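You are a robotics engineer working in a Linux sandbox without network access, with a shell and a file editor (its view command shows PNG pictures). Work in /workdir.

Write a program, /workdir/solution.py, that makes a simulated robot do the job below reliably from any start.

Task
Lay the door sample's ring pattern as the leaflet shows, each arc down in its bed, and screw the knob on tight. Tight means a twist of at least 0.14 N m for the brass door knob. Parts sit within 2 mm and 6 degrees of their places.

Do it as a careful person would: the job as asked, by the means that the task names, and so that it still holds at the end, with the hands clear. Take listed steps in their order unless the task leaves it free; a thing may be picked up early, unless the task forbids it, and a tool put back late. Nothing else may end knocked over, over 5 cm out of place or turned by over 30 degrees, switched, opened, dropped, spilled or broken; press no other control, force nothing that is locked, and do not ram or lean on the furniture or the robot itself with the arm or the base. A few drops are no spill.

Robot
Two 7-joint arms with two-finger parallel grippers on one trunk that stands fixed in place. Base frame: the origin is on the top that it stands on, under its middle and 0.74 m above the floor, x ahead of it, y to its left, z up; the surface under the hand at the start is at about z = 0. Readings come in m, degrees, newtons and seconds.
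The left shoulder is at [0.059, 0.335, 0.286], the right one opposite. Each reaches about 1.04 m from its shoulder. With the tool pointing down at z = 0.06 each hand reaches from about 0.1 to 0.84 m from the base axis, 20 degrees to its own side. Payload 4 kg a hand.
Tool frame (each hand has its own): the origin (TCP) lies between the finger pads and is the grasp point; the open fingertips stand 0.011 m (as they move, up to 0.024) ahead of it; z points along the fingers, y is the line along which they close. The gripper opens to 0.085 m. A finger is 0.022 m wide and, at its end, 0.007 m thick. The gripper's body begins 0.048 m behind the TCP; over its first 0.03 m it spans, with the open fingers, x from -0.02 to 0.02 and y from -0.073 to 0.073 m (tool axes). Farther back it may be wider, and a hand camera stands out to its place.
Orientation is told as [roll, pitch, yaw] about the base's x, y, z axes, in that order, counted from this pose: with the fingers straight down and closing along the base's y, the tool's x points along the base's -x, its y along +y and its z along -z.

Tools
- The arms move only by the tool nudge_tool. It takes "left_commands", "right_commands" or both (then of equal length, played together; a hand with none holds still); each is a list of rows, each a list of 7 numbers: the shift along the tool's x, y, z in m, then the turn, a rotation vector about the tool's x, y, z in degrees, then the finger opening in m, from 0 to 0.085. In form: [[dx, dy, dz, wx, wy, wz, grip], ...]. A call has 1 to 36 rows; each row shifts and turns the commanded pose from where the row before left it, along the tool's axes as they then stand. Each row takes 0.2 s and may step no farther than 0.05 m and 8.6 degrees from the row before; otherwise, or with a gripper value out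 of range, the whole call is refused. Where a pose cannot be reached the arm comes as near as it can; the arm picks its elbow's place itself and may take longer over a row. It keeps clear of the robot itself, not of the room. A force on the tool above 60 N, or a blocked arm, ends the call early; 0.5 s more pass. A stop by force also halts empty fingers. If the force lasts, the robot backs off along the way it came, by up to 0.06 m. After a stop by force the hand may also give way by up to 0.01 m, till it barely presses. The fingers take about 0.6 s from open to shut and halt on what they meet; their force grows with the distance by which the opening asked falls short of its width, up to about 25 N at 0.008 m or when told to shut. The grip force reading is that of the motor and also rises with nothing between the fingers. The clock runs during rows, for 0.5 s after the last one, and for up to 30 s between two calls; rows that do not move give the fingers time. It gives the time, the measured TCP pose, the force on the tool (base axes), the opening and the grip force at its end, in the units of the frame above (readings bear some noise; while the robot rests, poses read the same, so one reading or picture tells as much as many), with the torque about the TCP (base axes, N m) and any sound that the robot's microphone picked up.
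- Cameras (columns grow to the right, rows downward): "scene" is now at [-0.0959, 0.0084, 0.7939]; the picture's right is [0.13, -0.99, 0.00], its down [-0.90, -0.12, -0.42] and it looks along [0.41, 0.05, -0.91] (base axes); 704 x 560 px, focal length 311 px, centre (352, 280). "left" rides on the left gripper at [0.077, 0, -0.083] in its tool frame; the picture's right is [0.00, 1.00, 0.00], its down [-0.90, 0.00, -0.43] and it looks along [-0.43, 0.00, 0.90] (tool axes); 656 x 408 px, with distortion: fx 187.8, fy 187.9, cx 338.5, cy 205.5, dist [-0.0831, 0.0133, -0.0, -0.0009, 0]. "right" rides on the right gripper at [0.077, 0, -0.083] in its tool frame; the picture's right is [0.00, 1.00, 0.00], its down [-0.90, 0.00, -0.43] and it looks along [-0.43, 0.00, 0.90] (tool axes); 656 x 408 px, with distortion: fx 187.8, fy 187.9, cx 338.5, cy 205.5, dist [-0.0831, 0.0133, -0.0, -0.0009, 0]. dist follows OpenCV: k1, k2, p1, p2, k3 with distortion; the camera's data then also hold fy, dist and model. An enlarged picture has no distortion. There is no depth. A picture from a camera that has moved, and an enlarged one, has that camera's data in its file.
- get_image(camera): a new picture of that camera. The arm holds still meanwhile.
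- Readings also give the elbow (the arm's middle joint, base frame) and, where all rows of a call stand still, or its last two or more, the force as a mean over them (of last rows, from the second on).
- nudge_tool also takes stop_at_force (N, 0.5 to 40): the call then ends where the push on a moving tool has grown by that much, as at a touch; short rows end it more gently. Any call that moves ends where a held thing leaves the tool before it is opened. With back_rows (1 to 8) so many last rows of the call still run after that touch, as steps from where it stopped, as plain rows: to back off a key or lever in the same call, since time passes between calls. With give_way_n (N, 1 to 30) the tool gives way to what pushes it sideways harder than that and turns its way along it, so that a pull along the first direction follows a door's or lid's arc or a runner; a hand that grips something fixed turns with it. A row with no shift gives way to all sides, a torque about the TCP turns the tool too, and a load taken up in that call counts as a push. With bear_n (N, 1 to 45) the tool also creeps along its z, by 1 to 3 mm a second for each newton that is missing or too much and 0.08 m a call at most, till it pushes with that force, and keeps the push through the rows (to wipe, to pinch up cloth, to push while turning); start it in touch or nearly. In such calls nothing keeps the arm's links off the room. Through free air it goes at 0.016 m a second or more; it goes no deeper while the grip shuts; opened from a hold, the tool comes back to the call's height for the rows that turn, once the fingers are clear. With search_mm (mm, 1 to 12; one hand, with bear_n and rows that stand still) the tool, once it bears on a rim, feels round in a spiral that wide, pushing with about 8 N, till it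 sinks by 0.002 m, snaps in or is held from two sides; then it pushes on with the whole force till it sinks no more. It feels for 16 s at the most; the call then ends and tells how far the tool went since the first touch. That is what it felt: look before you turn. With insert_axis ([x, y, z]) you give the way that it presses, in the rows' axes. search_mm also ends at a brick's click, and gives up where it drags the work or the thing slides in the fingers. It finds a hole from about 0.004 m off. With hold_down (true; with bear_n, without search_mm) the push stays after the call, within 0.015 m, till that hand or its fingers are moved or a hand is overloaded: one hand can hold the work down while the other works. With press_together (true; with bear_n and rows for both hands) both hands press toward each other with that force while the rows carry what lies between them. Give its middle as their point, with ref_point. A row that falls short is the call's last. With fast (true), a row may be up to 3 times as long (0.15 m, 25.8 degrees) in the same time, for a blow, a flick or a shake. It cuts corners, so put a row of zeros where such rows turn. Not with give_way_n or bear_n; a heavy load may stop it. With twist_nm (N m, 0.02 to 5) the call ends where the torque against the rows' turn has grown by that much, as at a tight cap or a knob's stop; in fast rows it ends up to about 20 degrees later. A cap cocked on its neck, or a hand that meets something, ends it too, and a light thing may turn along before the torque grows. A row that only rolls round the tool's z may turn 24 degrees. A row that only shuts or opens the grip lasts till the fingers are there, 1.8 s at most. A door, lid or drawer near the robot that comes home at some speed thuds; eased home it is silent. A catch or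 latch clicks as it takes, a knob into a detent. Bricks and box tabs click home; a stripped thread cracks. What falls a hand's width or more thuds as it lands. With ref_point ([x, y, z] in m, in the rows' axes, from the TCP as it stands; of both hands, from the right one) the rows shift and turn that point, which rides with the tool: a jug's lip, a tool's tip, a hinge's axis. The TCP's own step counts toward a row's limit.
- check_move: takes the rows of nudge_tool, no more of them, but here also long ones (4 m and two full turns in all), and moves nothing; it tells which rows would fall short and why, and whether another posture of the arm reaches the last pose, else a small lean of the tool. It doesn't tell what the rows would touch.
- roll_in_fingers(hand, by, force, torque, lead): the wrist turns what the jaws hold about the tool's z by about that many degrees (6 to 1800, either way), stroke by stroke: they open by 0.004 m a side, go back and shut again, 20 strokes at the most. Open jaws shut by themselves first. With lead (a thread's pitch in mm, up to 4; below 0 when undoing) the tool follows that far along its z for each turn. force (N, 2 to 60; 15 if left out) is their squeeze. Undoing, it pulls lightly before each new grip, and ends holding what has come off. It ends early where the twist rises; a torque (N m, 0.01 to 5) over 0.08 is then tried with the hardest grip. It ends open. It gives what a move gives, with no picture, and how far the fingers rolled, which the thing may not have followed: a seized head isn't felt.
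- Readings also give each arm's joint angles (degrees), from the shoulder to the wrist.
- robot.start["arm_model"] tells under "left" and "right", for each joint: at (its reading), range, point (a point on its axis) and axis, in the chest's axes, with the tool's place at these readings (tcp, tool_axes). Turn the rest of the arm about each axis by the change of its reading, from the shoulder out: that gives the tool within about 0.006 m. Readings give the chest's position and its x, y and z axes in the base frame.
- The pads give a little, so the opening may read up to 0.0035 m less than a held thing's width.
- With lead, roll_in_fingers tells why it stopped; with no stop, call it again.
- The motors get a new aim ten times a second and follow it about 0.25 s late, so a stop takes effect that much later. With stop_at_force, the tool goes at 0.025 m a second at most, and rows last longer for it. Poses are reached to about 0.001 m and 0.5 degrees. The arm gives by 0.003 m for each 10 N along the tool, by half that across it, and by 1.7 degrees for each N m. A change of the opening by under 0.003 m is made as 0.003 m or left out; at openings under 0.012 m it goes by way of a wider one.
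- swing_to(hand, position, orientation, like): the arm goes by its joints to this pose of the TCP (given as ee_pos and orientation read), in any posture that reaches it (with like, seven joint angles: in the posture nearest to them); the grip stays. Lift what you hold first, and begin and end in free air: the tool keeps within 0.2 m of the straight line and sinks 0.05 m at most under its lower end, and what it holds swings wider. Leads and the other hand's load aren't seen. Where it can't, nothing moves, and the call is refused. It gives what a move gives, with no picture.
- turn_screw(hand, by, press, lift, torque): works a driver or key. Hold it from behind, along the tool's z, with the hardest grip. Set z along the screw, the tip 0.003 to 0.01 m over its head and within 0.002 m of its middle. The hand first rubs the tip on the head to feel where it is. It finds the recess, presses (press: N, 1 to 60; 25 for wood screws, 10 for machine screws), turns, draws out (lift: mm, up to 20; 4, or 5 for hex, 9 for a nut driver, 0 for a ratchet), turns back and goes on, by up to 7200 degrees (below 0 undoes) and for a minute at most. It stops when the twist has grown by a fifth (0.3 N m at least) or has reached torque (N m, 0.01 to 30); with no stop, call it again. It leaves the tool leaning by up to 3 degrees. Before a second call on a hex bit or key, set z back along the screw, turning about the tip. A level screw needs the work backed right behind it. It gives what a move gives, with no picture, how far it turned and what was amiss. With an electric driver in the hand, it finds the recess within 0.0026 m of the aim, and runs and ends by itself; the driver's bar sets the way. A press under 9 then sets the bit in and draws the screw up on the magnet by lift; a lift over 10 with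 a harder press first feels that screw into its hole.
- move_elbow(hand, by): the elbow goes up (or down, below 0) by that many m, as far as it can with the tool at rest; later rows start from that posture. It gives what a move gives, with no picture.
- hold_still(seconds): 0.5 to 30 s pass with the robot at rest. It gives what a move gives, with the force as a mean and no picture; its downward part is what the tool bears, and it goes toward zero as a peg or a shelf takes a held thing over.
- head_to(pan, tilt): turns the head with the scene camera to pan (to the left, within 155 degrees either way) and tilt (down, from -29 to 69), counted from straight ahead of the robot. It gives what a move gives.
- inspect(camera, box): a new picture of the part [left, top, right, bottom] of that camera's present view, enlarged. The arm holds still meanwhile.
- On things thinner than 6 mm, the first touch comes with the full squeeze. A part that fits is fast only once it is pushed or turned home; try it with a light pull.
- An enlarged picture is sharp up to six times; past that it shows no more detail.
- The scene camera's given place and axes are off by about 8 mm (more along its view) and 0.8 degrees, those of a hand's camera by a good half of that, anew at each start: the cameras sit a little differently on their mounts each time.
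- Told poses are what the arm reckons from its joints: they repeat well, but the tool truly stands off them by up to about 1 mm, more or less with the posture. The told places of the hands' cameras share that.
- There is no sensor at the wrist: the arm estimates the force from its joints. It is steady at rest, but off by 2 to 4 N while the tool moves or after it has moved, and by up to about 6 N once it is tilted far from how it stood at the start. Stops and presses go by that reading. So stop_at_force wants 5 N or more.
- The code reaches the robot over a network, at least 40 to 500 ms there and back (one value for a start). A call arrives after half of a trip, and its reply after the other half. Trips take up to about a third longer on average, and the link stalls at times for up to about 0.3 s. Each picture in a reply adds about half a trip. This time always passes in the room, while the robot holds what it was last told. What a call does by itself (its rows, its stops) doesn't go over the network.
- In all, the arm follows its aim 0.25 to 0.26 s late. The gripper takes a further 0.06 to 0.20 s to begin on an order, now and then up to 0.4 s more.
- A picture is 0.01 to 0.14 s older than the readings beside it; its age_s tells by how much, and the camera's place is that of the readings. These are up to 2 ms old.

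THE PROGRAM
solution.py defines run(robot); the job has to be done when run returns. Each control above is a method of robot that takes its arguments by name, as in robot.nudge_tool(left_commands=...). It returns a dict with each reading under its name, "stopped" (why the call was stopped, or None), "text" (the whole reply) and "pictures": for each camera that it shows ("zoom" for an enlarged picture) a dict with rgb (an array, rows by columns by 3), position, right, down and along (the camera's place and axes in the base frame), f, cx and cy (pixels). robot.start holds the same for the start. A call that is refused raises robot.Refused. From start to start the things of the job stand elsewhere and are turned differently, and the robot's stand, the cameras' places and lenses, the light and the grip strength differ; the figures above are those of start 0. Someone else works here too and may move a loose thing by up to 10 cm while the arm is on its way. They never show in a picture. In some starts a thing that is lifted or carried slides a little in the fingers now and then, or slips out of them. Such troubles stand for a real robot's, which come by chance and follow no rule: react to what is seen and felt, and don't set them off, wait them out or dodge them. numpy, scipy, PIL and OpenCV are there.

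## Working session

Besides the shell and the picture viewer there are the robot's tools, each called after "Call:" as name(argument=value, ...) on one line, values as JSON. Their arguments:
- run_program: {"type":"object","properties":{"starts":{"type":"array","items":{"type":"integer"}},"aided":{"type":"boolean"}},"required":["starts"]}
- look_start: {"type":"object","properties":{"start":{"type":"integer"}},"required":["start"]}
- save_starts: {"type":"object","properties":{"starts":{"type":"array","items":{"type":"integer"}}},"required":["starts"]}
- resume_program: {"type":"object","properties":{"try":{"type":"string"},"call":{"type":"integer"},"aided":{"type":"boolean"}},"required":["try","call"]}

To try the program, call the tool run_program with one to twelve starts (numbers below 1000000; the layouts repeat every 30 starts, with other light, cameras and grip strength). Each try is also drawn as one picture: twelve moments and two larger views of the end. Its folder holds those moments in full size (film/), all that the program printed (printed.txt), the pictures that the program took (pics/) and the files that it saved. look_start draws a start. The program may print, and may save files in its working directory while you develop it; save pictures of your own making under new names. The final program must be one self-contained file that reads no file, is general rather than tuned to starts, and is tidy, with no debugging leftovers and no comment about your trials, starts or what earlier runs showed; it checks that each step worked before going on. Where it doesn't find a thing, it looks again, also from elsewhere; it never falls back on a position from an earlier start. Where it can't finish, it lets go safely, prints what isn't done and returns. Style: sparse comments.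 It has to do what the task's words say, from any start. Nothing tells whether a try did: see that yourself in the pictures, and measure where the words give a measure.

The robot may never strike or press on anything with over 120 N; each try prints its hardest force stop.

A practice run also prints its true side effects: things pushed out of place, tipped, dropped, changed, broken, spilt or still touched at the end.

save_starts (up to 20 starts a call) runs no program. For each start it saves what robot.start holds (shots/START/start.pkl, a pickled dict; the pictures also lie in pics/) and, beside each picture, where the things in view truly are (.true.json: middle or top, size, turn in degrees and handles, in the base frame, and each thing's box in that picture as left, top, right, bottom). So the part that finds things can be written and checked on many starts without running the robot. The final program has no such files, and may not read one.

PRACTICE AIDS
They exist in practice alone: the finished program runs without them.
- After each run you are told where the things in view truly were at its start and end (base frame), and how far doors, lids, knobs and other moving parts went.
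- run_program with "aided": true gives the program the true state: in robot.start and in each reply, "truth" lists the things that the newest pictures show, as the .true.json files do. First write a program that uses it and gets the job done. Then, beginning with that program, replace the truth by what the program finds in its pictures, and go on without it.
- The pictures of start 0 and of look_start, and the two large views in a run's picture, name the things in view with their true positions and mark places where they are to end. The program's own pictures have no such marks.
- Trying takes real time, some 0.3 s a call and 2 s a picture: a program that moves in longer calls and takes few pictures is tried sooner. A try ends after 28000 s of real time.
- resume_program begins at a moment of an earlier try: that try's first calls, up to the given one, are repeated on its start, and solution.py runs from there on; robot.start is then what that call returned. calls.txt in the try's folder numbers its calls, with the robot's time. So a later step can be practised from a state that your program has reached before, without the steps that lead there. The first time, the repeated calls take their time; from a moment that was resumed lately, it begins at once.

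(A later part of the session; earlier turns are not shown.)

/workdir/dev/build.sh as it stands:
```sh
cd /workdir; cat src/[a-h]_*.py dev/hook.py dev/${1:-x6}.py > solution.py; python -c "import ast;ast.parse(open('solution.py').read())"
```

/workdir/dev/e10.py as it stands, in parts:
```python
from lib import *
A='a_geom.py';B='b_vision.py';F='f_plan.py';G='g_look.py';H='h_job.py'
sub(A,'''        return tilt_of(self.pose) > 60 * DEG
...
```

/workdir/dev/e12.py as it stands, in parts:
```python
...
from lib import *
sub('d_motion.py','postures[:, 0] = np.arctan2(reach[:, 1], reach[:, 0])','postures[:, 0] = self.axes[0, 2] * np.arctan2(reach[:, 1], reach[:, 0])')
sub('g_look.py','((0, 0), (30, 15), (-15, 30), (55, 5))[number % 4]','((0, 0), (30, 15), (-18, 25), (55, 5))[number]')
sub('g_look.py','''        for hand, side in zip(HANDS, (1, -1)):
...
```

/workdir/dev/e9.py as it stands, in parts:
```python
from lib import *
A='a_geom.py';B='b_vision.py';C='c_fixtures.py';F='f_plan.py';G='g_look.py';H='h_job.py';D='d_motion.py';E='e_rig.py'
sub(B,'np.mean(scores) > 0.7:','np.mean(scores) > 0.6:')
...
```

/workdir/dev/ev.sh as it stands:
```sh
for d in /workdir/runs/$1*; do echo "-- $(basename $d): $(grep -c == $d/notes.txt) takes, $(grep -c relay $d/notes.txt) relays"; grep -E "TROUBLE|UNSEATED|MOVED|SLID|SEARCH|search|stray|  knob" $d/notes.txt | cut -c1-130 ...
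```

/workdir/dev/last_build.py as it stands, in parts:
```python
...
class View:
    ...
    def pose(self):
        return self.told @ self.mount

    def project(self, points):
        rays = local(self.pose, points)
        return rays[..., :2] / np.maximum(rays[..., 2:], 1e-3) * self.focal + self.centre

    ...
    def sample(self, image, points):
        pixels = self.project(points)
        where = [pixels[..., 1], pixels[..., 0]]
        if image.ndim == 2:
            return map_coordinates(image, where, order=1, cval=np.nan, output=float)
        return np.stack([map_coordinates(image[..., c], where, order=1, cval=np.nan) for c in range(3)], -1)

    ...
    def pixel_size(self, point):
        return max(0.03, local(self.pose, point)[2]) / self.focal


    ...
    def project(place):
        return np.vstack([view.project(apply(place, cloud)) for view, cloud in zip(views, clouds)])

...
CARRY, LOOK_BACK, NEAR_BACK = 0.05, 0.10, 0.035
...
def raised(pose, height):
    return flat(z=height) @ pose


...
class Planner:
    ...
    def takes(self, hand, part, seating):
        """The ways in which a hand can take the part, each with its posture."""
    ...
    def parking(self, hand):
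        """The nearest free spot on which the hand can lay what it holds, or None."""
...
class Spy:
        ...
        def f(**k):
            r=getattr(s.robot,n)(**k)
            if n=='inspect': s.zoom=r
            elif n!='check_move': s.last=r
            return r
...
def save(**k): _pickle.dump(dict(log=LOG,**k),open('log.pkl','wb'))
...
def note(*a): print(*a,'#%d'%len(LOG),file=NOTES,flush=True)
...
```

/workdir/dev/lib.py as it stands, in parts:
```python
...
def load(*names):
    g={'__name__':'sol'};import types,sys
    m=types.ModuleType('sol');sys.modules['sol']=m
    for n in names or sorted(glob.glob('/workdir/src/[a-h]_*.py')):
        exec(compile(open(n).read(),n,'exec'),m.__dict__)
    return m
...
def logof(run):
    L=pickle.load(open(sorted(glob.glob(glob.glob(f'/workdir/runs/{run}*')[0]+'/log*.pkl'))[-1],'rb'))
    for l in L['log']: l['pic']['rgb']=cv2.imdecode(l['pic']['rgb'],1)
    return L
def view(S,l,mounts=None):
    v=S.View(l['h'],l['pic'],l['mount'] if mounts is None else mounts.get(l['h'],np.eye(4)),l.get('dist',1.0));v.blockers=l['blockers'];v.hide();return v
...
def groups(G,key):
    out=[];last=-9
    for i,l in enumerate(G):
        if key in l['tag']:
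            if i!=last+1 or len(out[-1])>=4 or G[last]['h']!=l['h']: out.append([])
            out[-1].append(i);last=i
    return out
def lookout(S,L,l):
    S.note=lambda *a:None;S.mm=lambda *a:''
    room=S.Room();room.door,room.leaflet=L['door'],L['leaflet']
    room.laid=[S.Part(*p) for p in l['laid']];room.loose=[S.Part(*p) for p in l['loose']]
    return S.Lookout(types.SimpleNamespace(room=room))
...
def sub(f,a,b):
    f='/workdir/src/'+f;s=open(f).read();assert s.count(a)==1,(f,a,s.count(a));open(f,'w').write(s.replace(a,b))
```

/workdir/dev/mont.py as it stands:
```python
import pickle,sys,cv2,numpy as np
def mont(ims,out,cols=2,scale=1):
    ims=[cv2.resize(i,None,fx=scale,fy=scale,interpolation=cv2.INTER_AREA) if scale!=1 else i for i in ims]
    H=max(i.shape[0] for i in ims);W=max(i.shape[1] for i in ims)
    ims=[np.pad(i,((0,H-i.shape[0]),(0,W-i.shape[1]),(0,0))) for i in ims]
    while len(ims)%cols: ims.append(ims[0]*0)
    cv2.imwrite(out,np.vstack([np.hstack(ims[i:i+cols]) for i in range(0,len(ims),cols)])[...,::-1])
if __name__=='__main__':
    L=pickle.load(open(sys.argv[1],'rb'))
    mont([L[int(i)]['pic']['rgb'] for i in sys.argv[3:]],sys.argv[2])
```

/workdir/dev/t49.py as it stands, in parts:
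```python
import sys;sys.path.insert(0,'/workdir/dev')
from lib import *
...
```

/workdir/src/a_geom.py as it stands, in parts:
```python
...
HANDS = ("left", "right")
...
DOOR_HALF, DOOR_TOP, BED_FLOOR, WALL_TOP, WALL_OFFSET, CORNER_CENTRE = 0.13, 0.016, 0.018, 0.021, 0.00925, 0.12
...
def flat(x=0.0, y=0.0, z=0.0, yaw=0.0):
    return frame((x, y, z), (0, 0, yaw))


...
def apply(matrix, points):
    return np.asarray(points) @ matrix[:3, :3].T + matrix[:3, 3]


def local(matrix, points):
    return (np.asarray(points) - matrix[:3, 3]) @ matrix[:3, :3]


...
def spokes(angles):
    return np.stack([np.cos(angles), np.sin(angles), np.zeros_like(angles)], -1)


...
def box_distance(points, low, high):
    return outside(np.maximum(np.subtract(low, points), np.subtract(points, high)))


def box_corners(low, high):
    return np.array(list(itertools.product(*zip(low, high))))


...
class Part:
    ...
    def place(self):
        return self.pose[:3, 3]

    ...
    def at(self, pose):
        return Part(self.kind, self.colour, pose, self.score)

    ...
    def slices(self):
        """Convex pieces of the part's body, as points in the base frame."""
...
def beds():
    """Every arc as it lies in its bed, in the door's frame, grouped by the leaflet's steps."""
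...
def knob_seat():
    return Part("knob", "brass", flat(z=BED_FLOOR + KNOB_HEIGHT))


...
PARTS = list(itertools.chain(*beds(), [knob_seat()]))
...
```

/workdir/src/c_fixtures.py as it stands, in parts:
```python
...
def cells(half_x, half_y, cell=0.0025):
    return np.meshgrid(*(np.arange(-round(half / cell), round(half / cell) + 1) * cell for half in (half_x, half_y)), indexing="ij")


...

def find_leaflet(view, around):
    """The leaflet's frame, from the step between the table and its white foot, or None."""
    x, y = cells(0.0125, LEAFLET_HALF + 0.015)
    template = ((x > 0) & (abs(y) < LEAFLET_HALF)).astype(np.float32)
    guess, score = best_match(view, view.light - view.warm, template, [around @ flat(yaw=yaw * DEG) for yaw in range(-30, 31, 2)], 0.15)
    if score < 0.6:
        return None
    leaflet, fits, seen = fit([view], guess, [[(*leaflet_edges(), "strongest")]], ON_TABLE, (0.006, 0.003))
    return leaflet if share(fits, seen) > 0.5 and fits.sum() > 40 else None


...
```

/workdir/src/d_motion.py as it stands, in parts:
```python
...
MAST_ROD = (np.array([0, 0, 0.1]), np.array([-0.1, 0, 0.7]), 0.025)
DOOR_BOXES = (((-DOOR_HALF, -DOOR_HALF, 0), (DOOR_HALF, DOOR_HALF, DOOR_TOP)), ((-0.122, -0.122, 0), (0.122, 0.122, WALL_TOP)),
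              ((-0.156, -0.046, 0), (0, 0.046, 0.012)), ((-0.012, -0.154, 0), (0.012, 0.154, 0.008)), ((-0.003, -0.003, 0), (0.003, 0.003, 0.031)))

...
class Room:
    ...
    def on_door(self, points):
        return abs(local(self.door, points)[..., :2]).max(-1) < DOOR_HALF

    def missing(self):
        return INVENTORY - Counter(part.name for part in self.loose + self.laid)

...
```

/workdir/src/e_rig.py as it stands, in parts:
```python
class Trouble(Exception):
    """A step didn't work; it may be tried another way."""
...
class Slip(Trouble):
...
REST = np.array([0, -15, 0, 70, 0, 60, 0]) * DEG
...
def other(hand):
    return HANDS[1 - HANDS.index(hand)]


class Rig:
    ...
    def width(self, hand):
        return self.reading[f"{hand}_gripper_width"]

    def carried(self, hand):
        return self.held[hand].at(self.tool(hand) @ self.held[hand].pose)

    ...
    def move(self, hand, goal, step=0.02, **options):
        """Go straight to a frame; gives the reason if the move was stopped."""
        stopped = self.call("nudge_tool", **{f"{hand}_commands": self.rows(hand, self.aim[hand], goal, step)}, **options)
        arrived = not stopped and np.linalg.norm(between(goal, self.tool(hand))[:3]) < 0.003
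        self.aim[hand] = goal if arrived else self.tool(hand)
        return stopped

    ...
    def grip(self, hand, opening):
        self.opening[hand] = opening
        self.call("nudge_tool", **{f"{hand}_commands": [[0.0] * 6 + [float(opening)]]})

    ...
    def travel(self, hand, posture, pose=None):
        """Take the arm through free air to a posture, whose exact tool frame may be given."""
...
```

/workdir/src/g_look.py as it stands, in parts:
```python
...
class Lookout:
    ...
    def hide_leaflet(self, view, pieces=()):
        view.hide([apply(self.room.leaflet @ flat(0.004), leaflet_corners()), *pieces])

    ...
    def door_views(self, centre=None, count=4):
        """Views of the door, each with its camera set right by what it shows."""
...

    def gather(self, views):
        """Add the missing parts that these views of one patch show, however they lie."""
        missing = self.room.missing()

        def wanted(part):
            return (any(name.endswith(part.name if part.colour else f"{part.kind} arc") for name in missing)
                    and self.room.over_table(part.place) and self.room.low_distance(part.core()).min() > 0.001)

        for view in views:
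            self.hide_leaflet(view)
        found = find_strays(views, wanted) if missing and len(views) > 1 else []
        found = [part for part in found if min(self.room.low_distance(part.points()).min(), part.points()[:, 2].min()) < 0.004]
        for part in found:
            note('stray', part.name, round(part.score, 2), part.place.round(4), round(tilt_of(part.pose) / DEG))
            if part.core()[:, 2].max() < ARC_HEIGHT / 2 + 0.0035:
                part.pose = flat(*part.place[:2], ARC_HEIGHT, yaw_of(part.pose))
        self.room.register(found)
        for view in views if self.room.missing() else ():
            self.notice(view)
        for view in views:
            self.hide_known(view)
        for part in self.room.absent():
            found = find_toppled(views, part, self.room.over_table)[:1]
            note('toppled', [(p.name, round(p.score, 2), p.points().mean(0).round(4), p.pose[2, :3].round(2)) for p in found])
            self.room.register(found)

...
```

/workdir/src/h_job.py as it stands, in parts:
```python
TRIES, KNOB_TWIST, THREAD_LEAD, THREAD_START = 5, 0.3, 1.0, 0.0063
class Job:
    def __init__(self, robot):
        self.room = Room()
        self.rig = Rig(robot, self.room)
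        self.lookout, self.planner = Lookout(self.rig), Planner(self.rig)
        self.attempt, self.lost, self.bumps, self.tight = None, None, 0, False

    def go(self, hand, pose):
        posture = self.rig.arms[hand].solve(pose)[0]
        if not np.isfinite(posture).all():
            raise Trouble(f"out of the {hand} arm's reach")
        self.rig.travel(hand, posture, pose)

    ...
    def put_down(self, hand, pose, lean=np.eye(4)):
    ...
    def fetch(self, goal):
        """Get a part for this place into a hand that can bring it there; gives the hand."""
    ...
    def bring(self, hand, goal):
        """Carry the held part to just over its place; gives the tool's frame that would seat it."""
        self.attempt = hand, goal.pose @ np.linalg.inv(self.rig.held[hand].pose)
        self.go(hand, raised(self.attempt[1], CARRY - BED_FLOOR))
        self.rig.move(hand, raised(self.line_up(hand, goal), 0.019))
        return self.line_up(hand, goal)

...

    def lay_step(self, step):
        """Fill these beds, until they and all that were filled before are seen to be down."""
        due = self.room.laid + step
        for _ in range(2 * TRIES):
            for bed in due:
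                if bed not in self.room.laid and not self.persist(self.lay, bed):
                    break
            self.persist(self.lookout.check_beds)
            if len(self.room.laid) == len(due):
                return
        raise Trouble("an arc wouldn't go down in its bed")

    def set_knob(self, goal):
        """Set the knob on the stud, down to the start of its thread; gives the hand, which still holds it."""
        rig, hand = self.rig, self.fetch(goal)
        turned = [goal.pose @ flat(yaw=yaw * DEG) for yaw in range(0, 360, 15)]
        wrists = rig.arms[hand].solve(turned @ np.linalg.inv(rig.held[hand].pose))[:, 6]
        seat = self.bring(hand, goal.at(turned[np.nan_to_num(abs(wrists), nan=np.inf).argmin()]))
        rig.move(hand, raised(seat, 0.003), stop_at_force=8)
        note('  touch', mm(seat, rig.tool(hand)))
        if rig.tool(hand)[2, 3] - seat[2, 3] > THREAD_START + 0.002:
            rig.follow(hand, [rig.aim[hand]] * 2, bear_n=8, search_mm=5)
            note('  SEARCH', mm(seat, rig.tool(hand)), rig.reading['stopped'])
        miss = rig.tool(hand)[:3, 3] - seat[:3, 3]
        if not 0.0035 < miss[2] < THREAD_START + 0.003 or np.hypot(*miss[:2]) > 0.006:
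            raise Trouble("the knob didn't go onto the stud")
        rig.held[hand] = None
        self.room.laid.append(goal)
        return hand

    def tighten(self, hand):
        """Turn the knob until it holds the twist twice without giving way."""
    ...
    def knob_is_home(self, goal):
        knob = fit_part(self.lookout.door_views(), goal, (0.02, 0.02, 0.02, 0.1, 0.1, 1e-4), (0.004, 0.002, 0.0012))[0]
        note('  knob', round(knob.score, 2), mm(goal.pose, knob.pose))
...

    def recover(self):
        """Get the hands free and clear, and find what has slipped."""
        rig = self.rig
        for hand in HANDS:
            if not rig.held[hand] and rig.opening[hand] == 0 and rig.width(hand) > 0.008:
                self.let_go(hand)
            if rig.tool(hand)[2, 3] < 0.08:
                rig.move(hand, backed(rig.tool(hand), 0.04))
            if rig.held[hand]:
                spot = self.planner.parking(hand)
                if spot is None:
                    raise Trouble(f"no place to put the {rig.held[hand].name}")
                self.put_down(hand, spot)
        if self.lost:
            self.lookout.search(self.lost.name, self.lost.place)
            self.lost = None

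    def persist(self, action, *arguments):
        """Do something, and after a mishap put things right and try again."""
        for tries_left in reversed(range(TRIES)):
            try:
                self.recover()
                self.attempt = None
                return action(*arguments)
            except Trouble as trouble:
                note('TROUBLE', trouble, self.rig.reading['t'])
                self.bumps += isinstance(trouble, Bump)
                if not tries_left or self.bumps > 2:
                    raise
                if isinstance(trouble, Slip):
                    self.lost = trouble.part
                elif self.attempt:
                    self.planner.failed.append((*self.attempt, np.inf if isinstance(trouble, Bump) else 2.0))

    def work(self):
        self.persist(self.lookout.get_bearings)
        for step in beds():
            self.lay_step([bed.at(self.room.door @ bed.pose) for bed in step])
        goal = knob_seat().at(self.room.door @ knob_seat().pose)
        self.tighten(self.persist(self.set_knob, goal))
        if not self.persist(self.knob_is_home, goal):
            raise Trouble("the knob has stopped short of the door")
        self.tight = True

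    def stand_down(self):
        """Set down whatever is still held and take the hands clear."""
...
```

```bash
cd /workdir; sh dev/ev.sh 027; for s in 41 42 44; do grep -E "DROP|GRAB" runs/027_start$s/notes.txt | sed -e "s/'name': 'brass door knob', //; s/'size': \[[^]]*\], //" | cut -c1-160; echo; done; cd dev; cat > t54.py <<'E'
from lib import *
import sys
S=load();ims=[]
for run in sys.argv[1:]:
    L=logof(run);G=L['log']
    for g in groups(G,'drops'):
        row=[]
        for i in g:
            l=G[i];t=[t for t in l['truth'] if 'knob' in t['name']]
            if not t or 'door_views' not in l['tag']: continue
            v=view(S,l);rgb=cv2.resize(l['pic']['rgb'],v.warm.shape[::-1]);c=v.project(np.array(t[0]['centre']));h=int(.04/v.pixel_size(np.array(t[0]['centre'])))
            row.append(cv2.resize(cv2.getRectSubPix(rgb,(2*h,2*h),tuple(c)),(170,170))[...,::-1])
        if row: ims.append(np.hstack(row+[row[0]*0]*(4-len(row))))
ims+=[ims[0]*0]*(len(ims)%2)
cv2.imwrite('../v/a.png',np.vstack([np.hstack(ims[i:i+2]) for i in range(0,len(ims),2)]))
E
python t54.py 027_start41 027_start42 027_start44
```

```text
-- 027_start41: 19 takes, 2 relays
SLID #83|UNSEATED gold outer arc #89|TROUBLE the cream corner arc slipped out 681.1 #114|search cream corner arc #114|stray cream corner arc 0.94 [0.3268 0.476  0.0132] 1 #118
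-- 027_start42: 18 takes, 2 relays
SLID #71|UNSEATED gold outer arc #121
-- 027_start44: 18 takes, 3 relays
SLID #33
DROP [{'centre': [0.464, 0.207, 0.014], 'yaw': -21.0, 'tilt': 75, 'foot_top_z': [-0.011, 0.039]}] #148
GRAB None 0.0 0.0 #148

DROP [{'centre': [0.104, -0.175, 0.014], 'yaw': -83.0, 'tilt': 75, 'foot_top_z': [-0.011, 0.039]}] #141
GRAB None 0.0 0.0 #141

DROP [{'centre': [0.335, -0.252, 0.04], 'yaw': 92.0, 'tilt': 45, 'foot_top_z': [0.012, 0.068]}] #132
GRAB None 0.032 0.032 #132
DROP [{'centre': [0.251, -0.272, 0.039], 'yaw': -120.0, 'tilt': 168, 'foot_top_z': [0.017, 0.061]}] #136
GRAB None 0.0192 0.0192 #136
DROP [{'centre': [0.241, -0.401, 0.019], 'yaw': -47.0, 'tilt': 180, 'foot_top_z': [0.0, 0.037]}] #140
```

View /workdir/v/a.png

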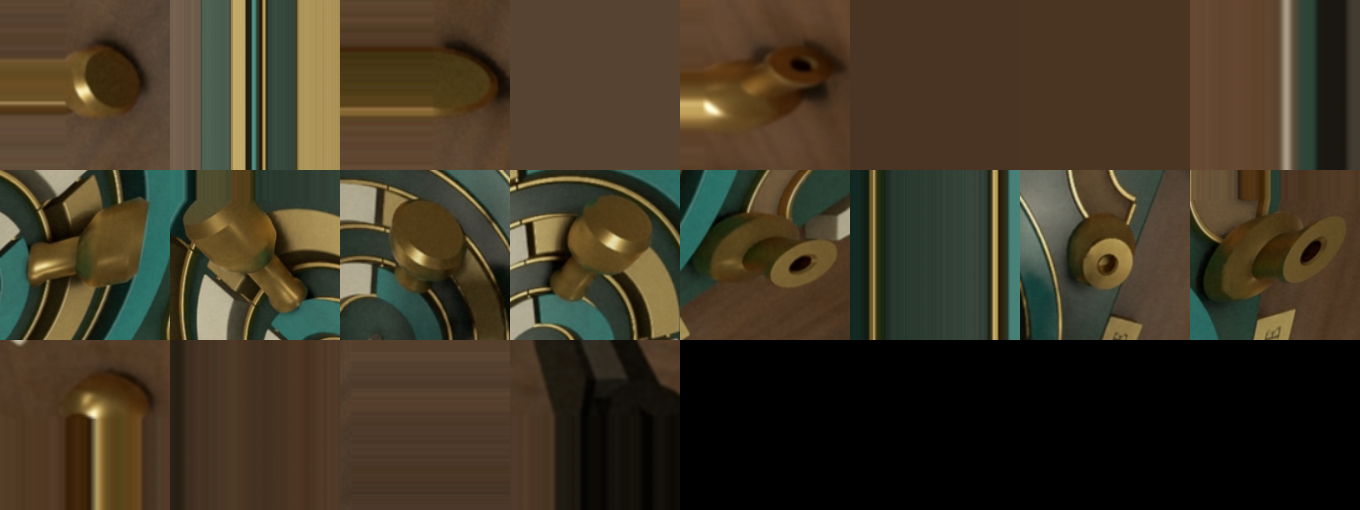

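```bash
cd /workdir; cat > dev/e13.py <<'E'
import sys;sys.path.insert(0,'/workdir/dev')
from lib import *
s=open('/workdir/src/c_fixtures.py').read()
sub('c_fixtures.py','def find_leaflet(view, around):','''def find_brass(views, door):
    """The spot over the door round which the views show the most brass, and the share of it there."""
    x, y = cells(DOOR_HALF + 0.01, DOOR_HALF + 0.01, 0.004)
    spots = apply(door, np.vstack([np.c_[x.ravel(), y.ravel(), np.full(x.size, z)] for z in np.arange(0.028, 0.058, 0.004)]))
    brass, seen = np.zeros((2, len(spots)))
    for view in views:
        clear = np.float32(view.hidden == 0)
        mask = np.clip((view.warm - 0.25) / 0.25, 0, 1) * (view.green > 0.15) * clear
        shares = cv2.GaussianBlur(np.dstack([mask, clear]), (0, 0), 0.006 / view.pixel_size(door[:3, 3]))
        brass += np.nan_to_num(view.sample(shares[..., 0], spots))
        seen += np.nan_to_num(view.sample(shares[..., 1], spots))
    scores = brass / (seen + 0.5)
    return spots[scores.argmax()], scores.max()


def find_leaflet(view, around):''')
sub('g_look.py','    def gather(self, views):','''    def knob_on_door(self):
        """The middle of a knob that has fallen on the door, or None."""
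        room, spot = self.room, None
        gilded = [piece for part in room.laid if part.colour == "gold" for piece in part.slices()]
        for needed in (0.45, 0.6):
            views = self.door_views(spot)
            for view in views:
                self.hide_leaflet(view, gilded + [apply(room.door, box_corners(*NAME_PLATE))])
            spot, score = find_brass(views, room.door)
            note('brass', spot.round(3), round(score, 2))
            if score < needed:
                return None
        return spot

    def gather(self, views):''')
sub('d_motion.py','''DOOR_BOXES = (((-DOOR_HALF, -DOOR_HALF, 0), (DOOR_HALF, DOOR_HALF, DOOR_TOP)), ((-0.122, -0.122, 0), (0.122, 0.122, WALL_TOP)),
              ((-0.156, -0.046, 0), (0, 0.046, 0.012)), ((-0.012, -0.154, 0), (0.012, 0.154, 0.008)), ((-0.003, -0.003, 0), (0.003, 0.003, 0.031)))''',
'''NAME_PLATE = ((-0.156, -0.046, 0), (-DOOR_HALF, 0.046, 0.012))
DOOR_BOXES = (((-DOOR_HALF, -DOOR_HALF, 0), (DOOR_HALF, DOOR_HALF, DOOR_TOP)), ((-0.122, -0.122, 0), (0.122, 0.122, WALL_TOP)),
              ((-0.012, -0.154, 0), (0.012, 0.154, 0.008)), ((-0.003, -0.003, 0), (0.003, 0.003, 0.031)), NAME_PLATE)''')
E
python dev/e13.py; cd dev; cat > t53.py <<'E'
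from lib import *
import sys
S=load();D=S.DEG
for run in sys.argv[1:]:
    L=logof(run);G=L['log'];out=[]
    for g in groups(G,'check_beds')[-1:]+groups(G,'knob_is_home')+groups(G,'door_views/drops')+groups(G,'knob_on_door'):
        lo=lookout(S,L,G[g[0]]);lo.room.laid=[b.at(L['door']@b.pose) for b in S.PARTS[:-1]];lo.room.loose=[]
        V=[view(S,G[i]) for i in g];lo.door_views=lambda *a:V;got=[];f=S.find_brass;S.find_brass=lambda *a:(got.append(f(*a)),got[-1])[1];lo.knob_on_door();S.find_brass=f
        p,s=got[0];t=[t for i in g for t in G[i]['truth'] if 'knob' in t['name']];c=np.array(t[0]['centre']) if t else np.ones(3)
        out.append('%.2f%s'%(s,'(%s)'%','.join('%d'%x for x in (p-c)*1e3) if lo.room.on_door(c) else ''))
    print(run,*out)
E
python t53.py $(cd ../runs; ls -d 023* 024* 025* 027*) 2>&1 | grep -v Warn
```

```text
023_start15 0.38 0.89(0,0,11)
023_start16 0.35 0.89(0,0,11)
023_start17 0.42 0.89(0,0,11)
023_start18 0.39 0.89(0,0,11)
023_start19 0.38 0.89(0,0,11)
023_start39 0.32 0.89(0,0,11)
024_start30 0.33 0.89(0,0,11)
024_start31 0.34
024_start32 0.39 0.89(0,0,11)
024_start33 0.67 0.89(0,0,10)
024_start34 0.67 0.89(0,0,10)
024_start35 0.25 0.89(0,0,11)
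024_start36 0.48 0.89(0,0,11)
024_start37 0.33 0.89(0,0,11)
025_start31 0.32 0.89(0,0,10)
025_start38 0.43 0.89(0,0,11)
025_start40 0.67 0.89(0,0,11)
027_start41 0.66 0.39
027_start42 0.39 0.43
027_start44 0.35 0.81(5,8,-12) 0.86(1,-3,-6) 0.45
```

```bash
cd /workdir; cat > dev/e14.py <<'E'
import sys;sys.path.insert(0,'/workdir/dev')
from lib import *
sub('c_fixtures.py','''"""The spot over the door round which the views show the most brass, and the share of it there."""
    x, y = cells(DOOR_HALF + 0.01, DOOR_HALF + 0.01, 0.004)
    spots = apply(door, np.vstack([np.c_[x.ravel(), y.ravel(), np.full(x.size, z)] for z in np.arange(0.028, 0.058, 0.004)]))
''','''"""The spot over or beside the door round which the views show the most brass, and the share of it there."""
    x, y = cells(DOOR_HALF + 0.03, DOOR_HALF + 0.03, 0.004)
    spots = np.vstack([np.c_[x.ravel(), y.ravel(), np.full(x.size, z)] for z in np.arange(0.016, 0.058, 0.004)])
    spots = apply(door, spots[box_distance(spots, (-DOOR_HALF, -DOOR_HALF, 0), (DOOR_HALF, DOOR_HALF, DOOR_TOP)) > 0.01])
''')
sub('g_look.py','for needed in (0.45, 0.6):','for needed in (0.5, 0.68):')
sub('g_look.py','''            if score < needed:
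                return None
        return spot
''','''            if score < needed:
                return None
        return spot if room.on_door(spot) else None
''')
sub('h_job.py','''        self.attempt, self.lost, self.bumps, self.tight = None, None, 0, False
''','''        self.due, self.attempt, self.lost, self.bumps = [], None, None, 0
        self.checked = self.tight = False
''')
sub('h_job.py','''    def lay_step(self, step):
        """Fill these beds, until they and all that were filled before are seen to be down."""
        due = self.room.laid + step
        for _ in range(2 * TRIES):
            for bed in due:
                if bed not in self.room.laid and not self.persist(self.lay, bed):
                    break
            self.persist(self.lookout.check_beds)
            if len(self.room.laid) == len(due):
                return
''','''    def fill_beds(self):
        """Lay arcs until all that are due are seen to be down."""
        for _ in range(2 * TRIES):
            for bed in self.due:
                if bed not in self.room.laid and not self.persist(self.lay, bed):
                    break
            self.persist(self.lookout.check_beds)
            if len(self.room.laid) == len(self.due):
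                self.checked = True
                return
''')
sub('h_job.py','''        rig, hand = self.rig, self.fetch(goal)
        turned''','''        if not self.checked:
            self.fill_beds()
        rig, hand = self.rig, self.fetch(goal)
        turned''')
sub('h_job.py','''    def recover(self):''','''    def park(self, hand):
        spot = self.planner.parking(hand)
        if spot is None:
            raise Trouble(f"no place to put the {self.rig.held[hand].name}")
        self.put_down(hand, spot)

    def clear_door(self):
        """If the knob has fallen on the door, take it however it lies and put it on the table."""
        rig, spot = self.rig, self.lookout.knob_on_door()
        if spot is None:
            return
        knob = knob_seat().at(flat(*spot[:2], np.clip(spot[2] + 0.008, 0.05, 0.055)))
        way = min((way for hand in HANDS for way, _ in self.planner.takes(hand, knob, True)), key=lambda way: way.cost, default=None)
        if way is None:
            raise Trouble("no way to take the knob off the door")
        hand, grasp = self.attempt = way.hand, knob.pose @ way.hold
        rig.travel(other(hand), REST)
        rig.grip(hand, 0.06)
        self.go(hand, raised(grasp, CARRY))
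        rig.move(hand, grasp, stop_at_force=8)
        rig.grip(hand, 0.0)
        note('GRAB', rig.width(hand))
        rig.held[hand] = knob.at(np.linalg.inv(way.hold))
        rig.move(hand, raised(grasp, CARRY))
        self.park(hand)

    def recover(self):''')
sub('h_job.py','''                spot = self.planner.parking(hand)
                if spot is None:
                    raise Trouble(f"no place to put the {rig.held[hand].name}")
                self.put_down(hand, spot)
        if self.lost:
''','''                self.park(hand)
        if self.lost:
            if self.lost.kind == "knob" and self.lost.name in self.room.missing():
                self.clear_door()
''')
sub('h_job.py','''                    self.lost = trouble.part
''','''                    self.lost, self.checked = trouble.part, False
''')
sub('h_job.py','''            self.lay_step([bed.at(self.room.door @ bed.pose) for bed in step])
''','''            self.due += [bed.at(self.room.door @ bed.pose) for bed in step]
            self.fill_beds()
''')
E
python dev/e14.py; cat > dev/x9.py <<'E'
def tknob(job): return [(t['centre'],t['tilt']) for t in job.rig.robot.zoom['truth'] if 'knob' in t['name']]
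def drops(job,goal):
    rig,room=job.rig,job.room;rng=np.random.default_rng(int(abs(room.door[1,3])*1e7))
    left=[6];bring=job.bring;kod=job.lookout.knob_on_door
    def k2():
        s=kod();note('ONDOOR',s if s is None else s.round(3),tknob(job));return s
    job.lookout.knob_on_door=k2
    def fake(hand,g):
        if g.kind=='knob' and left[0]:
            left[0]-=1;r,a=.125*np.sqrt(rng.random()),rng.uniform(0,6.3)
            job.go(hand,flat(*(r*spokes(np.array(a))))@raised(g.pose@np.linalg.inv(rig.held[hand].pose),.025))
            p=rig.carried(hand);rig.held[hand]=None;rig.grip(hand,.045);rig.move(hand,raised(rig.aim[hand],.04));rig.grip(hand,0);note('DROP',p.place.round(3));raise Slip(p)
        return bring(hand,g)
    job.bring=fake
    for k in range(3):
        try: hand=job.persist(job.set_knob,goal);break
        except Slip as t: job.lost,job.checked=t.part,False
    job.tighten(hand);note('HOME',job.knob_is_home(goal))
def run(robot):
    import traceback
    job=Job(Spy(robot));rig=job.rig
    try:
        job.persist(job.lookout.get_bearings)
        for step in beds(): job.due+=[b.at(job.room.door@b.pose) for b in step];job.fill_beds()
        drops(job,knob_seat().at(job.room.door@knob_seat().pose))
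    except Exception: print(traceback.format_exc()[-700:])
    job.stand_down()
    save(door=job.room.door,mounts=job.rig.mounts,leaflet=job.room.leaflet)
E
sh dev/build.sh x9
```

```text
(no output)
```

Call:
run_program(starts=[43,45,46], aided=true)

```text
start 43: the program ran to its end; ended at 742 s after 418 calls; force stops 0; side effects: none; picture: runs/028_start43/film.png
truly, at the start (base frame, m): cream inner arc middle [0.049, -0.099, 0.007], turned -164.0 degrees; teal inner arc middle [0.579, -0.442, 0.007], turned -11.0 degrees; gold middle arc middle [0.32, -0.244, 0.007], turned -67.0 degrees; cream middle arc middle [0.157, -0.171, 0.007], turned 7.0 degrees; gold middle arc middle [0.203, -0.296, 0.007], turned 129.0 degrees; cream middle arc middle [0.365, -0.379, 0.007], turned 172.0 degrees; teal outer arc middle [0.248, 0.216, 0.007], turned -91.0 degrees; gold outer arc middle [0.424, 0.239, 0.007], turned -84.0 degrees; teal outer arc middle [0.577, 0.423, 0.007], turned -134.0 degrees; gold outer arc middle [0.343, 0.295, 0.007], turned -91.0 degrees; cream corner arc middle [0.361, 0.538, 0.007], turned -68.0 degrees; cream corner arc middle [0.158, 0.272, 0.007], turned -104.0 degrees; cream corner arc middle [0.198, 0.341, 0.007], turned -84.0 degrees; brass door knob middle [0.527, -0.112, 0.019], turned 67.0 degrees; door sample leaflet middle [0.663, 0.037, 0.133], turned -91.0 degrees
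truly, at the end (base frame, m): cream inner arc middle [0.381, 0.0, 0.025], turned -90.0 degrees; teal inner arc middle [0.339, 0.0, 0.025], turned 90.0 degrees; gold middle arc middle [0.401, 0.041, 0.025], turned -45.0 degrees; cream middle arc middle [0.401, -0.041, 0.025], turned -135.0 degrees; gold middle arc middle [0.319, -0.041, 0.025], turned 135.0 degrees; cream middle arc middle [0.318, 0.041, 0.025], turned 45.0 degrees; teal outer arc middle [0.421, 0.061, 0.025], turned -45.0 degrees; gold outer arc middle [0.298, 0.061, 0.025], turned 45.0 degrees; teal outer arc middle [0.299, -0.061, 0.025], turned 135.0 degrees; gold outer arc middle [0.422, -0.061, 0.025], turned -135.0 degrees; cream corner arc middle [0.259, 0.101, 0.025], turned -136.0 degrees; cream corner arc middle [0.461, 0.101, 0.025], turned 135.0 degrees; cream corner arc middle [0.259, -0.101, 0.025], turned -45.0 degrees; cream corner arc middle [0.461, -0.101, 0.025], turned 45.0 degrees; brass door knob middle [0.527, -0.112, 0.019], turned 67.0 degrees
ds(): job.due+=[b.at(job.room.door@b.pose) for b in step];job.fill_beds()
                                                                            ~~~~~~~~~~~~~^^
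  File "solution.py", line 1627, in fill_beds
    if bed not in self.room.laid and not self.persist(self.lay, bed):
                                         ~~~~~~~~~~~~^^^^^^^^^^^^^^^
  File "solution.py", line 1719, in persist
    return action(*arguments)
  File "solution.py", line 1602, in lay
    rig, hand = self.rig, self.fetch(bed)
                          ~~~~~~~~~~^^^^^
  File "solution.py", line 1570, in fetch
    raise Trouble(f"no way to take the {goal.name}")
<run_path>.Trouble: no way to take the cream corner arc

start 45: the program ran to its end; ended at 1979 s after 807 calls; force stops 0; side effects: none; picture: runs/028_start45/film.png
truly, at the start (base frame, m): cream inner arc middle [0.219, -0.366, 0.007], turned -16.0 degrees; teal inner arc middle [0.413, -0.271, 0.007], turned -28.0 degrees; gold middle arc middle [0.16, -0.082, 0.007], turned -46.0 degrees; cream middle arc middle [0.128, -0.217, 0.007], turned -111.0 degrees; gold middle arc middle [0.349, -0.122, 0.007], turned 43.0 degrees; cream middle arc middle [0.482, -0.122, 0.007], turned 73.0 degrees; teal outer arc middle [0.167, 0.235, 0.007], turned 74.0 degrees; gold outer arc middle [0.41, 0.433, 0.007], turned -96.0 degrees; teal outer arc middle [0.619, 0.403, 0.007], turned 24.0 degrees; gold outer arc middle [0.273, 0.377, 0.007], turned -172.0 degrees; cream corner arc middle [0.158, 0.401, 0.007], turned -120.0 degrees; cream corner arc middle [0.308, 0.567, 0.007], turned 109.0 degrees; cream corner arc middle [0.217, 0.503, 0.007], turned 24.0 degrees; cream corner arc middle [0.209, 0.587, 0.007], turned 170.0 degrees; brass door knob middle [0.54, -0.272, 0.019], turned 163.0 degrees; door sample leaflet middle [0.66, 0.106, 0.133], turned -89.0 degrees
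truly, at the end (base frame, m): cream inner arc middle [0.381, 0.1, 0.025], turned -90.0 degrees; teal inner arc middle [0.338, 0.101, 0.025], turned 89.0 degrees; gold middle arc middle [0.402, 0.141, 0.025], turned -45.0 degrees; cream middle arc middle [0.318, 0.141, 0.025], turned 45.0 degrees; gold middle arc middle [0.318, 0.059, 0.025], turned 135.0 degrees; cream middle arc middle [0.402, 0.059, 0.025], turned -135.0 degrees; teal outer arc middle [0.299, 0.039, 0.025], turned 135.0 degrees; gold outer arc middle [0.421, 0.039, 0.025], turned -135.0 degrees; teal outer arc middle [0.422, 0.161, 0.025], turned -45.0 degrees; gold outer arc middle [0.299, 0.161, 0.025], turned 45.0 degrees; cream corner arc middle [0.259, 0.201, 0.025], turned -135.0 degrees; cream corner arc middle [0.461, 0.201, 0.025], turned 135.0 degrees; cream corner arc middle [0.259, -0.001, 0.025], turned -44.0 degrees; cream corner arc middle [0.461, -0.001, 0.025], turned 45.0 degrees; brass door knob middle [0.36, 0.1, 0.037], turned -74.0 degrees

start 46: the program ran to its end; ended at 1753 s after 911 calls; force stops 0; side effects: none; picture: runs/028_start46/film.png
truly, at the start (base frame, m): cream inner arc middle [0.217, -0.387, 0.007], turned 27.0 degrees; teal inner arc middle [0.33, -0.312, 0.007], turned -29.0 degrees; gold middle arc middle [0.534, -0.341, 0.007], turned -52.0 degrees; cream middle arc middle [0.403, -0.451, 0.007], turned 146.0 degrees; gold middle arc middle [0.515, 0.034, 0.007], turned 97.0 degrees; cream middle arc middle [0.106, -0.207, 0.007], turned -105.0 degrees; teal outer arc middle [0.081, 0.121, 0.007], turned 89.0 degrees; gold outer arc middle [0.206, 0.274, 0.007], turned 7.0 degrees; teal outer arc middle [0.465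, 0.255, 0.007], turned -114.0 degrees; gold outer arc middle [0.332, 0.278, 0.007], turned -99.0 degrees; cream corner arc middle [0.198, 0.392, 0.007], turned -103.0 degrees; cream corner arc middle [0.337, 0.453, 0.007], turned 0.0 degrees; cream corner arc middle [0.587, 0.327, 0.007], turned 107.0 degrees; cream corner arc middle [0.458, 0.43, 0.007], turned 43.0 degrees; brass door knob middle [0.405, -0.196, 0.019], turned 114.0 degrees; door sample leaflet middle [0.659, 0.0, 0.133], turned -90.0 degrees
truly, at the end (base frame, m): cream inner arc middle [0.381, 0.001, 0.025], turned -89.0 degrees; teal inner arc middle [0.339, 0.0, 0.025], turned 90.0 degrees; gold middle arc middle [0.401, 0.042, 0.025], turned -45.0 degrees; cream middle arc middle [0.401, -0.041, 0.025], turned -135.0 degrees; gold middle arc middle [0.319, -0.041, 0.025], turned 135.0 degrees; cream middle arc middle [0.318, 0.041, 0.025], turned 45.0 degrees; teal outer arc middle [0.299, -0.061, 0.025], turned 135.0 degrees; gold outer arc middle [0.299, 0.061, 0.025], turned 45.0 degrees; teal outer arc middle [0.422, 0.061, 0.025], turned -45.0 degrees; gold outer arc middle [0.421, -0.061, 0.025], turned -135.0 degrees; cream corner arc middle [0.259, 0.101, 0.025], turned -135.0 degrees; cream corner arc middle [0.259, -0.101, 0.025], turned -45.0 degrees; cream corner arc middle [0.461, 0.102, 0.025], turned 135.0 degrees; cream corner arc middle [0.461, -0.101, 0.025], turned 45.0 degrees; brass door knob middle [0.156, 0.119, 0.014], turned -111.0 degrees
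Traceback (most recent call last):
  File "solution.py", line 1808, in run
    drops(job,knob_seat().at(job.room.door@knob_seat().pose))
    ~~~~~^^^^^^^^^^^^^^^^^^^^^^^^^^^^^^^^^^^^^^^^^^^^^^^^^^^^
  File "solution.py", line 1799, in drops
    try: hand=job.persist(job.set_knob,goal);break
              ~~~~~~~~~~~^^^^^^^^^^^^^^^^^^^
  File "solution.py", line 1719, in persist
    return action(*arguments)
  File "solution.py", line 1639, in set_knob
    rig, hand = self.rig, self.fetch(goal)
                          ~~~~~~~~~~^^^^^^
  File "solution.py", line 1570, in fetch
    raise Trouble(f"no way to take the {goal.name}")
<run_path>.Trouble: no way to take the brass knob
```

```bash
cd /workdir; sed -n '/cream corner/,$p' runs/028_start43/notes.txt | grep -v "  door" | cut -c1-150 | tail -48; for s in 45 46; do echo; grep -E "DROP|GRAB|ONDOOR|brass \[|toppled|TROUBLE|UNSEAT|== brass|HOME|MOVED" runs/028_start$s/notes.txt | sed 's/np.float64//; s/array//g; s/brass knob/K/' | cut -c1-110 | uniq; done
```

```text
  rub 0.7 -0.2 -1.0 -0.2 0.0 0.1 [0.2, -1.3, 3.9] None #96
  laid 1.0 1.2 #97
== cream corner arc left 3.5 relay 35 0 515.2 #97
width cream corner arc 0.0179 0.0168 21.5 moved 0.002 #99
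gripped 0.97 -0.5 -0.1 -0.0 0.0 0.0 0.8 #100
== cream corner arc right 0.7 direct 0 False 539.7 #101
width cream corner arc 0.0179 0.0181 21.9 moved 0.0014 #103
gripped 1.0 0.5 -0.1 0.0 0.0 -0.0 -0.4 #104
  held 0.84 0.1 -0.1 0.0 0.0 0.0 0.1 #105
  held 0.85 -0.2 0.2 0.0 0.0 -0.0 0.2 #106
  seat False 0.2 0.2 -3.3 -0.1 0.1 0.1 [-0.7, -0.1, 0.4] #106
  rub 0.5 -0.3 -0.4 0.1 0.3 0.1 [0.6, -1.7, 2.7] None #106
  laid 0.95 0.5 #107
== cream corner arc left 6.4 relay 45 0 574.8 #107
width cream corner arc 0.0498 0.0496 22.2 moved 0.0046 #109
gripped 0.97 1.2 -0.0 -0.0 -0.0 0.0 -0.1 #110
== cream corner arc right 0.6 direct 0 False 620.9 #111
width cream corner arc 0.0179 0.0181 21.6 moved 0.0026 #113
gripped 0.96 -0.3 -0.5 0.0 -0.0 -0.0 -0.1 #114
  held 0.85 -0.0 -0.5 -0.0 0.0 0.0 -1.0 #115
  held 0.93 0.1 -0.7 0.0 -0.0 0.0 -1.5 #116
  seat False 0.1 0.6 -3.6 0.1 0.1 -0.0 [1.6, -0.6, 1.8] #116
  rub 0.7 0.8 -0.6 -0.0 0.3 0.3 [1.1, -0.4, 2.7] None #116
  laid 0.97 0.3 #117
  check teal inner arc 0.94 [ 0.1  0.1 -0.1] 0.5 #121
  check cream inner arc 0.9 [-0.3  0.6 -0. ] 0.3 #121
  check gold middle arc 0.91 [-0.   0.3 -0.1] 0.4 #121
  check cream middle arc 0.82 [-0.6  0.2 -0.1] 0.2 #121
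  check gold middle arc 0.89 [-0.2  0.2 -0.6] 0.3 #121
  check cream middle arc 0.86 [ 0.5  1.  -0.1] 0.7 #121
  check teal outer arc 0.92 [ 0.1  0.2 -0.2] 0.1 #121
  check gold outer arc 0.85 [-0.3 -0.2 -0.1] 0.8 #121
  check teal outer arc 0.9 [-0.   0.1 -0.9] 0.3 #121
  check gold outer arc 0.89 [ 0.2  0.4 -0.1] 0.4 #121
  check cream corner arc 1.0 [ 0.2 -0.2  0.1] 0.1 #121
  check cream corner arc 0.68 [4.8 1.2 0.6] 1.5 #121
UNSEATED cream corner arc #121
  check cream corner arc 0.98 [ 0.1 -0.5 -0.3] 0.6 #121
  check cream corner arc 0.98 [-0.5 -0.6  0.1] 1.0 #121
== cream corner arc left 3.8 relay 0 0 672.4 #121
width cream corner arc 0.0179 0.0 11.8 moved 0.0029 #123
TROUBLE the fingers didn't close on the cream corner arc 690.0 #123
== cream corner arc right 3.4 relay 0 0 691.1 #123
width cream corner arc 0.0179 0.0 12.4 moved 0.002 #125
TROUBLE the fingers didn't close on the cream corner arc 708.0 #125
TROUBLE no way to take the cream corner arc 709.0 #125
TROUBLE no way to take the cream corner arc 709.0 #125
TROUBLE no way to take the cream corner arc 709.0 #125

TROUBLE the cream inner arc slipped out 142.5 #22
== K right 0.1 direct 0 False 869.7 #128
DROP [0.388 0.093 0.079] #131
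TROUBLE the K slipped out 898.4 #131
brass [0.384 0.096 0.056] 0.85 #135
brass [0.384 0.092 0.056] 0.87 #139
ONDOOR [0.384 0.092 0.056] [([0.388, 0.093, 0.051], 0)] #139
GRAB 0.0311 #139
== K left 0.0 direct 0 False 998.4 #144
DROP [0.46  0.169 0.08 ] #147
TROUBLE the K slipped out 1023.5 #147
brass [0.46  0.168 0.052] 0.83 #151
brass [0.456 0.168 0.056] 0.84 #155
ONDOOR [0.456 0.168 0.056] [([0.459, 0.169, 0.037], 0)] #155
GRAB 0.0315 #155
== K left 0.1 direct 0 False 1111.0 #160
TROUBLE the K slipped out 1127.3 #163
brass [0.42  0.26  0.056] 0.37 #167
ONDOOR None [([0.448, 0.313, 0.019], 0)] #167
== K left 0.1 direct 0 False 1186.5 #175
DROP [0.328 0.11  0.08 ] #178
TROUBLE the K slipped out 1209.8 #178
brass [0.328 0.112 0.056] 0.87 #182
brass [0.328 0.112 0.056] 0.88 #186
ONDOOR [0.328 0.112 0.056] [([0.328, 0.111, 0.051], 0)] #186
GRAB 0.0315 #186
== K left 0.1 direct 0 False 1307.7 #191
DROP [ 0.368 -0.006  0.079] #194
TROUBLE the K slipped out 1330.6 #194
brass [ 0.392 -0.06   0.048] 0.4 #198
ONDOOR None [([0.393, -0.117, 0.014], 76)] #198
toppled [('K', (0.81), ([ 0.3928, -0.1189,  0.0158]), ([-0.94,  0.14,  0.31]))] #202
== K left 2.7 relay 15 0 1390.2 #206
== K left 0.0 direct 0 False 1438.2 #210
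DROP [0.372 0.168 0.08 ] #213
TROUBLE the K slipped out 1467.0 #213
brass [0.372 0.176 0.056] 0.86 #217
brass [0.364 0.164 0.056] 0.81 #221
ONDOOR [0.364 0.164 0.056] [([0.37, 0.168, 0.051], 0)] #221
GRAB 0.0315 #221
== K left 0.1 direct 0 False 1558.2 #226
DROP [0.413 0.068 0.08 ] #229
TROUBLE the K slipped out 1582.2 #229
brass [0.388 0.084 0.04 ] 0.88 #233
brass [0.388 0.084 0.036] 0.88 #237
ONDOOR [0.388 0.084 0.036] [([0.396, 0.079, 0.041], 47)] #237
GRAB 0.0325 #237
toppled [('K', (0.69), ([ 0.4011, -0.105 ,  0.0161]), ([-0.95, -0.02,  0.32]))] #242
== K left 1.7 relay 25 0 1690.2 #246
== K left 0.0 direct 0 False 1728.0 #250
HOME True #259

TROUBLE the teal inner arc slipped out 96.2 #16
TROUBLE the cream inner arc slipped out 197.7 #33
UNSEATED cream corner arc #139
== K right 0.0 direct 0 False 849.7 #149
DROP [0.335 0.038 0.08 ] #152
TROUBLE the K slipped out 876.8 #152
brass [0.324 0.052 0.036] 0.87 #156
brass [0.32  0.056 0.036] 0.86 #160
ONDOOR [0.32  0.056 0.036] [([0.327, 0.047, 0.04], 46)] #160
GRAB 0.032 #160
toppled [('K', (0.74), ([0.3106, 0.2081, 0.0158]), ([-0.95,  0.11,  0.3 ]))] #165
== K right 3.7 relay 55 0 968.3 #169
== K right 0.1 direct 0 False 996.8 #173
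DROP [0.3  0.01 0.08] #176
TROUBLE the K slipped out 1020.8 #176
brass [0.296 0.    0.048] 0.67 #180
brass [0.3   0.012 0.056] 0.87 #184
ONDOOR [0.3   0.012 0.056] [([0.299, 0.009, 0.051], 0)] #184
GRAB 0.032 #184
== K left 0.1 direct 0 False 1118.4 #192
DROP [ 0.272 -0.085  0.08 ] #195
TROUBLE the K slipped out 1146.3 #195
brass [ 0.272 -0.092  0.052] 0.8 #199
brass [ 0.268 -0.092  0.032] 0.7 #203
ONDOOR [ 0.268 -0.092  0.032] [([0.275, -0.085, 0.038], 14)] #203
GRAB 0.032 #203
== K left 0.1 direct 0 False 1237.0 #211
DROP [ 0.456 -0.032  0.08 ] #214
TROUBLE the K slipped out 1265.0 #214
brass [ 0.464 -0.035  0.056] 0.85 #218
brass [ 0.448 -0.027  0.056] 0.77 #222
ONDOOR [ 0.448 -0.027  0.056] [([0.455, -0.032, 0.051], 0)] #222
GRAB 0.0312 #222
== K left 0.0 direct 0 False 1358.9 #230
DROP [0.349 0.12  0.08 ] #233
TROUBLE the K slipped out 1390.2 #233
brass [0.348 0.12  0.048] 0.86 #237
brass [0.348 0.12  0.052] 0.84 #241
ONDOOR [0.348 0.12  0.052] [([0.349, 0.12, 0.037], 0)] #241
GRAB 0.0316 #241
UNSEATED cream corner arc #246
UNSEATED cream corner arc #260
== K right 0.0 direct 0 False 1628.4 #274
DROP [0.282 0.084 0.08 ] #277
TROUBLE the K slipped out 1652.9 #277
brass [0.272 0.108 0.044] 0.83 #281
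brass [0.276 0.092 0.032] 0.87 #285
ONDOOR [0.276 0.092 0.032] [([0.275, 0.098, 0.038], 38)] #285
GRAB 0.032 #285
toppled [('K', (0.71), ([0.1568, 0.1181, 0.016 ]), ([-0.94,  0.16,  0.32]))] #290
TROUBLE no way to take the K 1744.6 #294
```

```bash
cd /workdir/dev; cat > t55.py <<'E'
from lib import *
import re,os
S=load();D=S.DEG
for f in sorted(glob.glob('../runs/02[1-9]*/notes.txt')+glob.glob('../runs/03*/notes.txt')):
    T=open(f).read().split('\n');ev=[(i,l) for i,l in enumerate(T) if l.startswith('UNSEATED')]
    if not ev: continue
    run=os.path.basename(os.path.dirname(f));L=pickle.load(open(os.path.dirname(f)+'/log.pkl','rb'));G=L['log']
    for i,l in ev:
        n=int(l.split('#')[1]);name=l[9:].split(' #')[0]
        tr={tuple(t['centre']):t for k in range(n-3,n) for t in G[k]['truth'] if t['name']==name and abs(S.local(L['door'],t['centre'])[:2]).max()<.13}
        print(run,n,T[i-1][8:].split('#')[0],'|',[(t['centre'][2],t['tilt'],t['foot_top_z']) for t in tr.values() if t['tilt'] or t['centre'][2]!=.025])
E
python t55.py
```

```text
022_start12 121 gold outer arc 0.87 [0.3 0.1 0.9] 0.2  | []
022_start13 131 gold outer arc 0.9 [0.2 0.  1. ] 0.5  | []
023_start15 97 teal outer arc 0.88 [2.1 0.3 0.9] 0.7  | [(0.026, 2, [0.017, 0.035])]
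023_start17 125 gold outer arc 0.86 [0.4 0.1 0.9] 0.5  | []
023_start17 138 cream corner arc 0.78 [ 0.9 -0.1 -0.4] 0.4  | []
023_start39 99 gold outer arc 0.94 [ 2.  -0.   0.5] 0.7  | [(0.026, 2, [0.017, 0.035])]
024_start31 85 gold outer arc 0.92 [2.5 0.3 0.2] 1.4  | [(0.026, 2, [0.017, 0.036])]
024_start35 38 cream inner arc 0.96 [1.4 0.2 0.1] 1.2  | [(0.026, 3, [0.017, 0.035])]
024_start35 48 cream inner arc 0.96 [-0.   0.2  1.2] 1.0  | [(0.026, 2, [0.017, 0.034])]
027_start41 89 gold outer arc 0.89 [-0.1 -0.   0.9] 0.3  | []
027_start42 121 gold outer arc 0.88 [1.  0.2 0.8] 0.4  | []
028_start43 121 cream corner arc 0.68 [4.8 1.2 0.6] 1.5  | []
028_start46 139 cream corner arc 0.96 [1.2 0.1 0.1] 0.7  | [(0.026, 3, [0.018, 0.035])]
028_start46 246 cream corner arc 0.83 [-0.4 -0.4  1.1] 0.6  | []
028_start46 260 cream corner arc 0.73 [-0.1 -0.3  1.4] 0.8  | []
```

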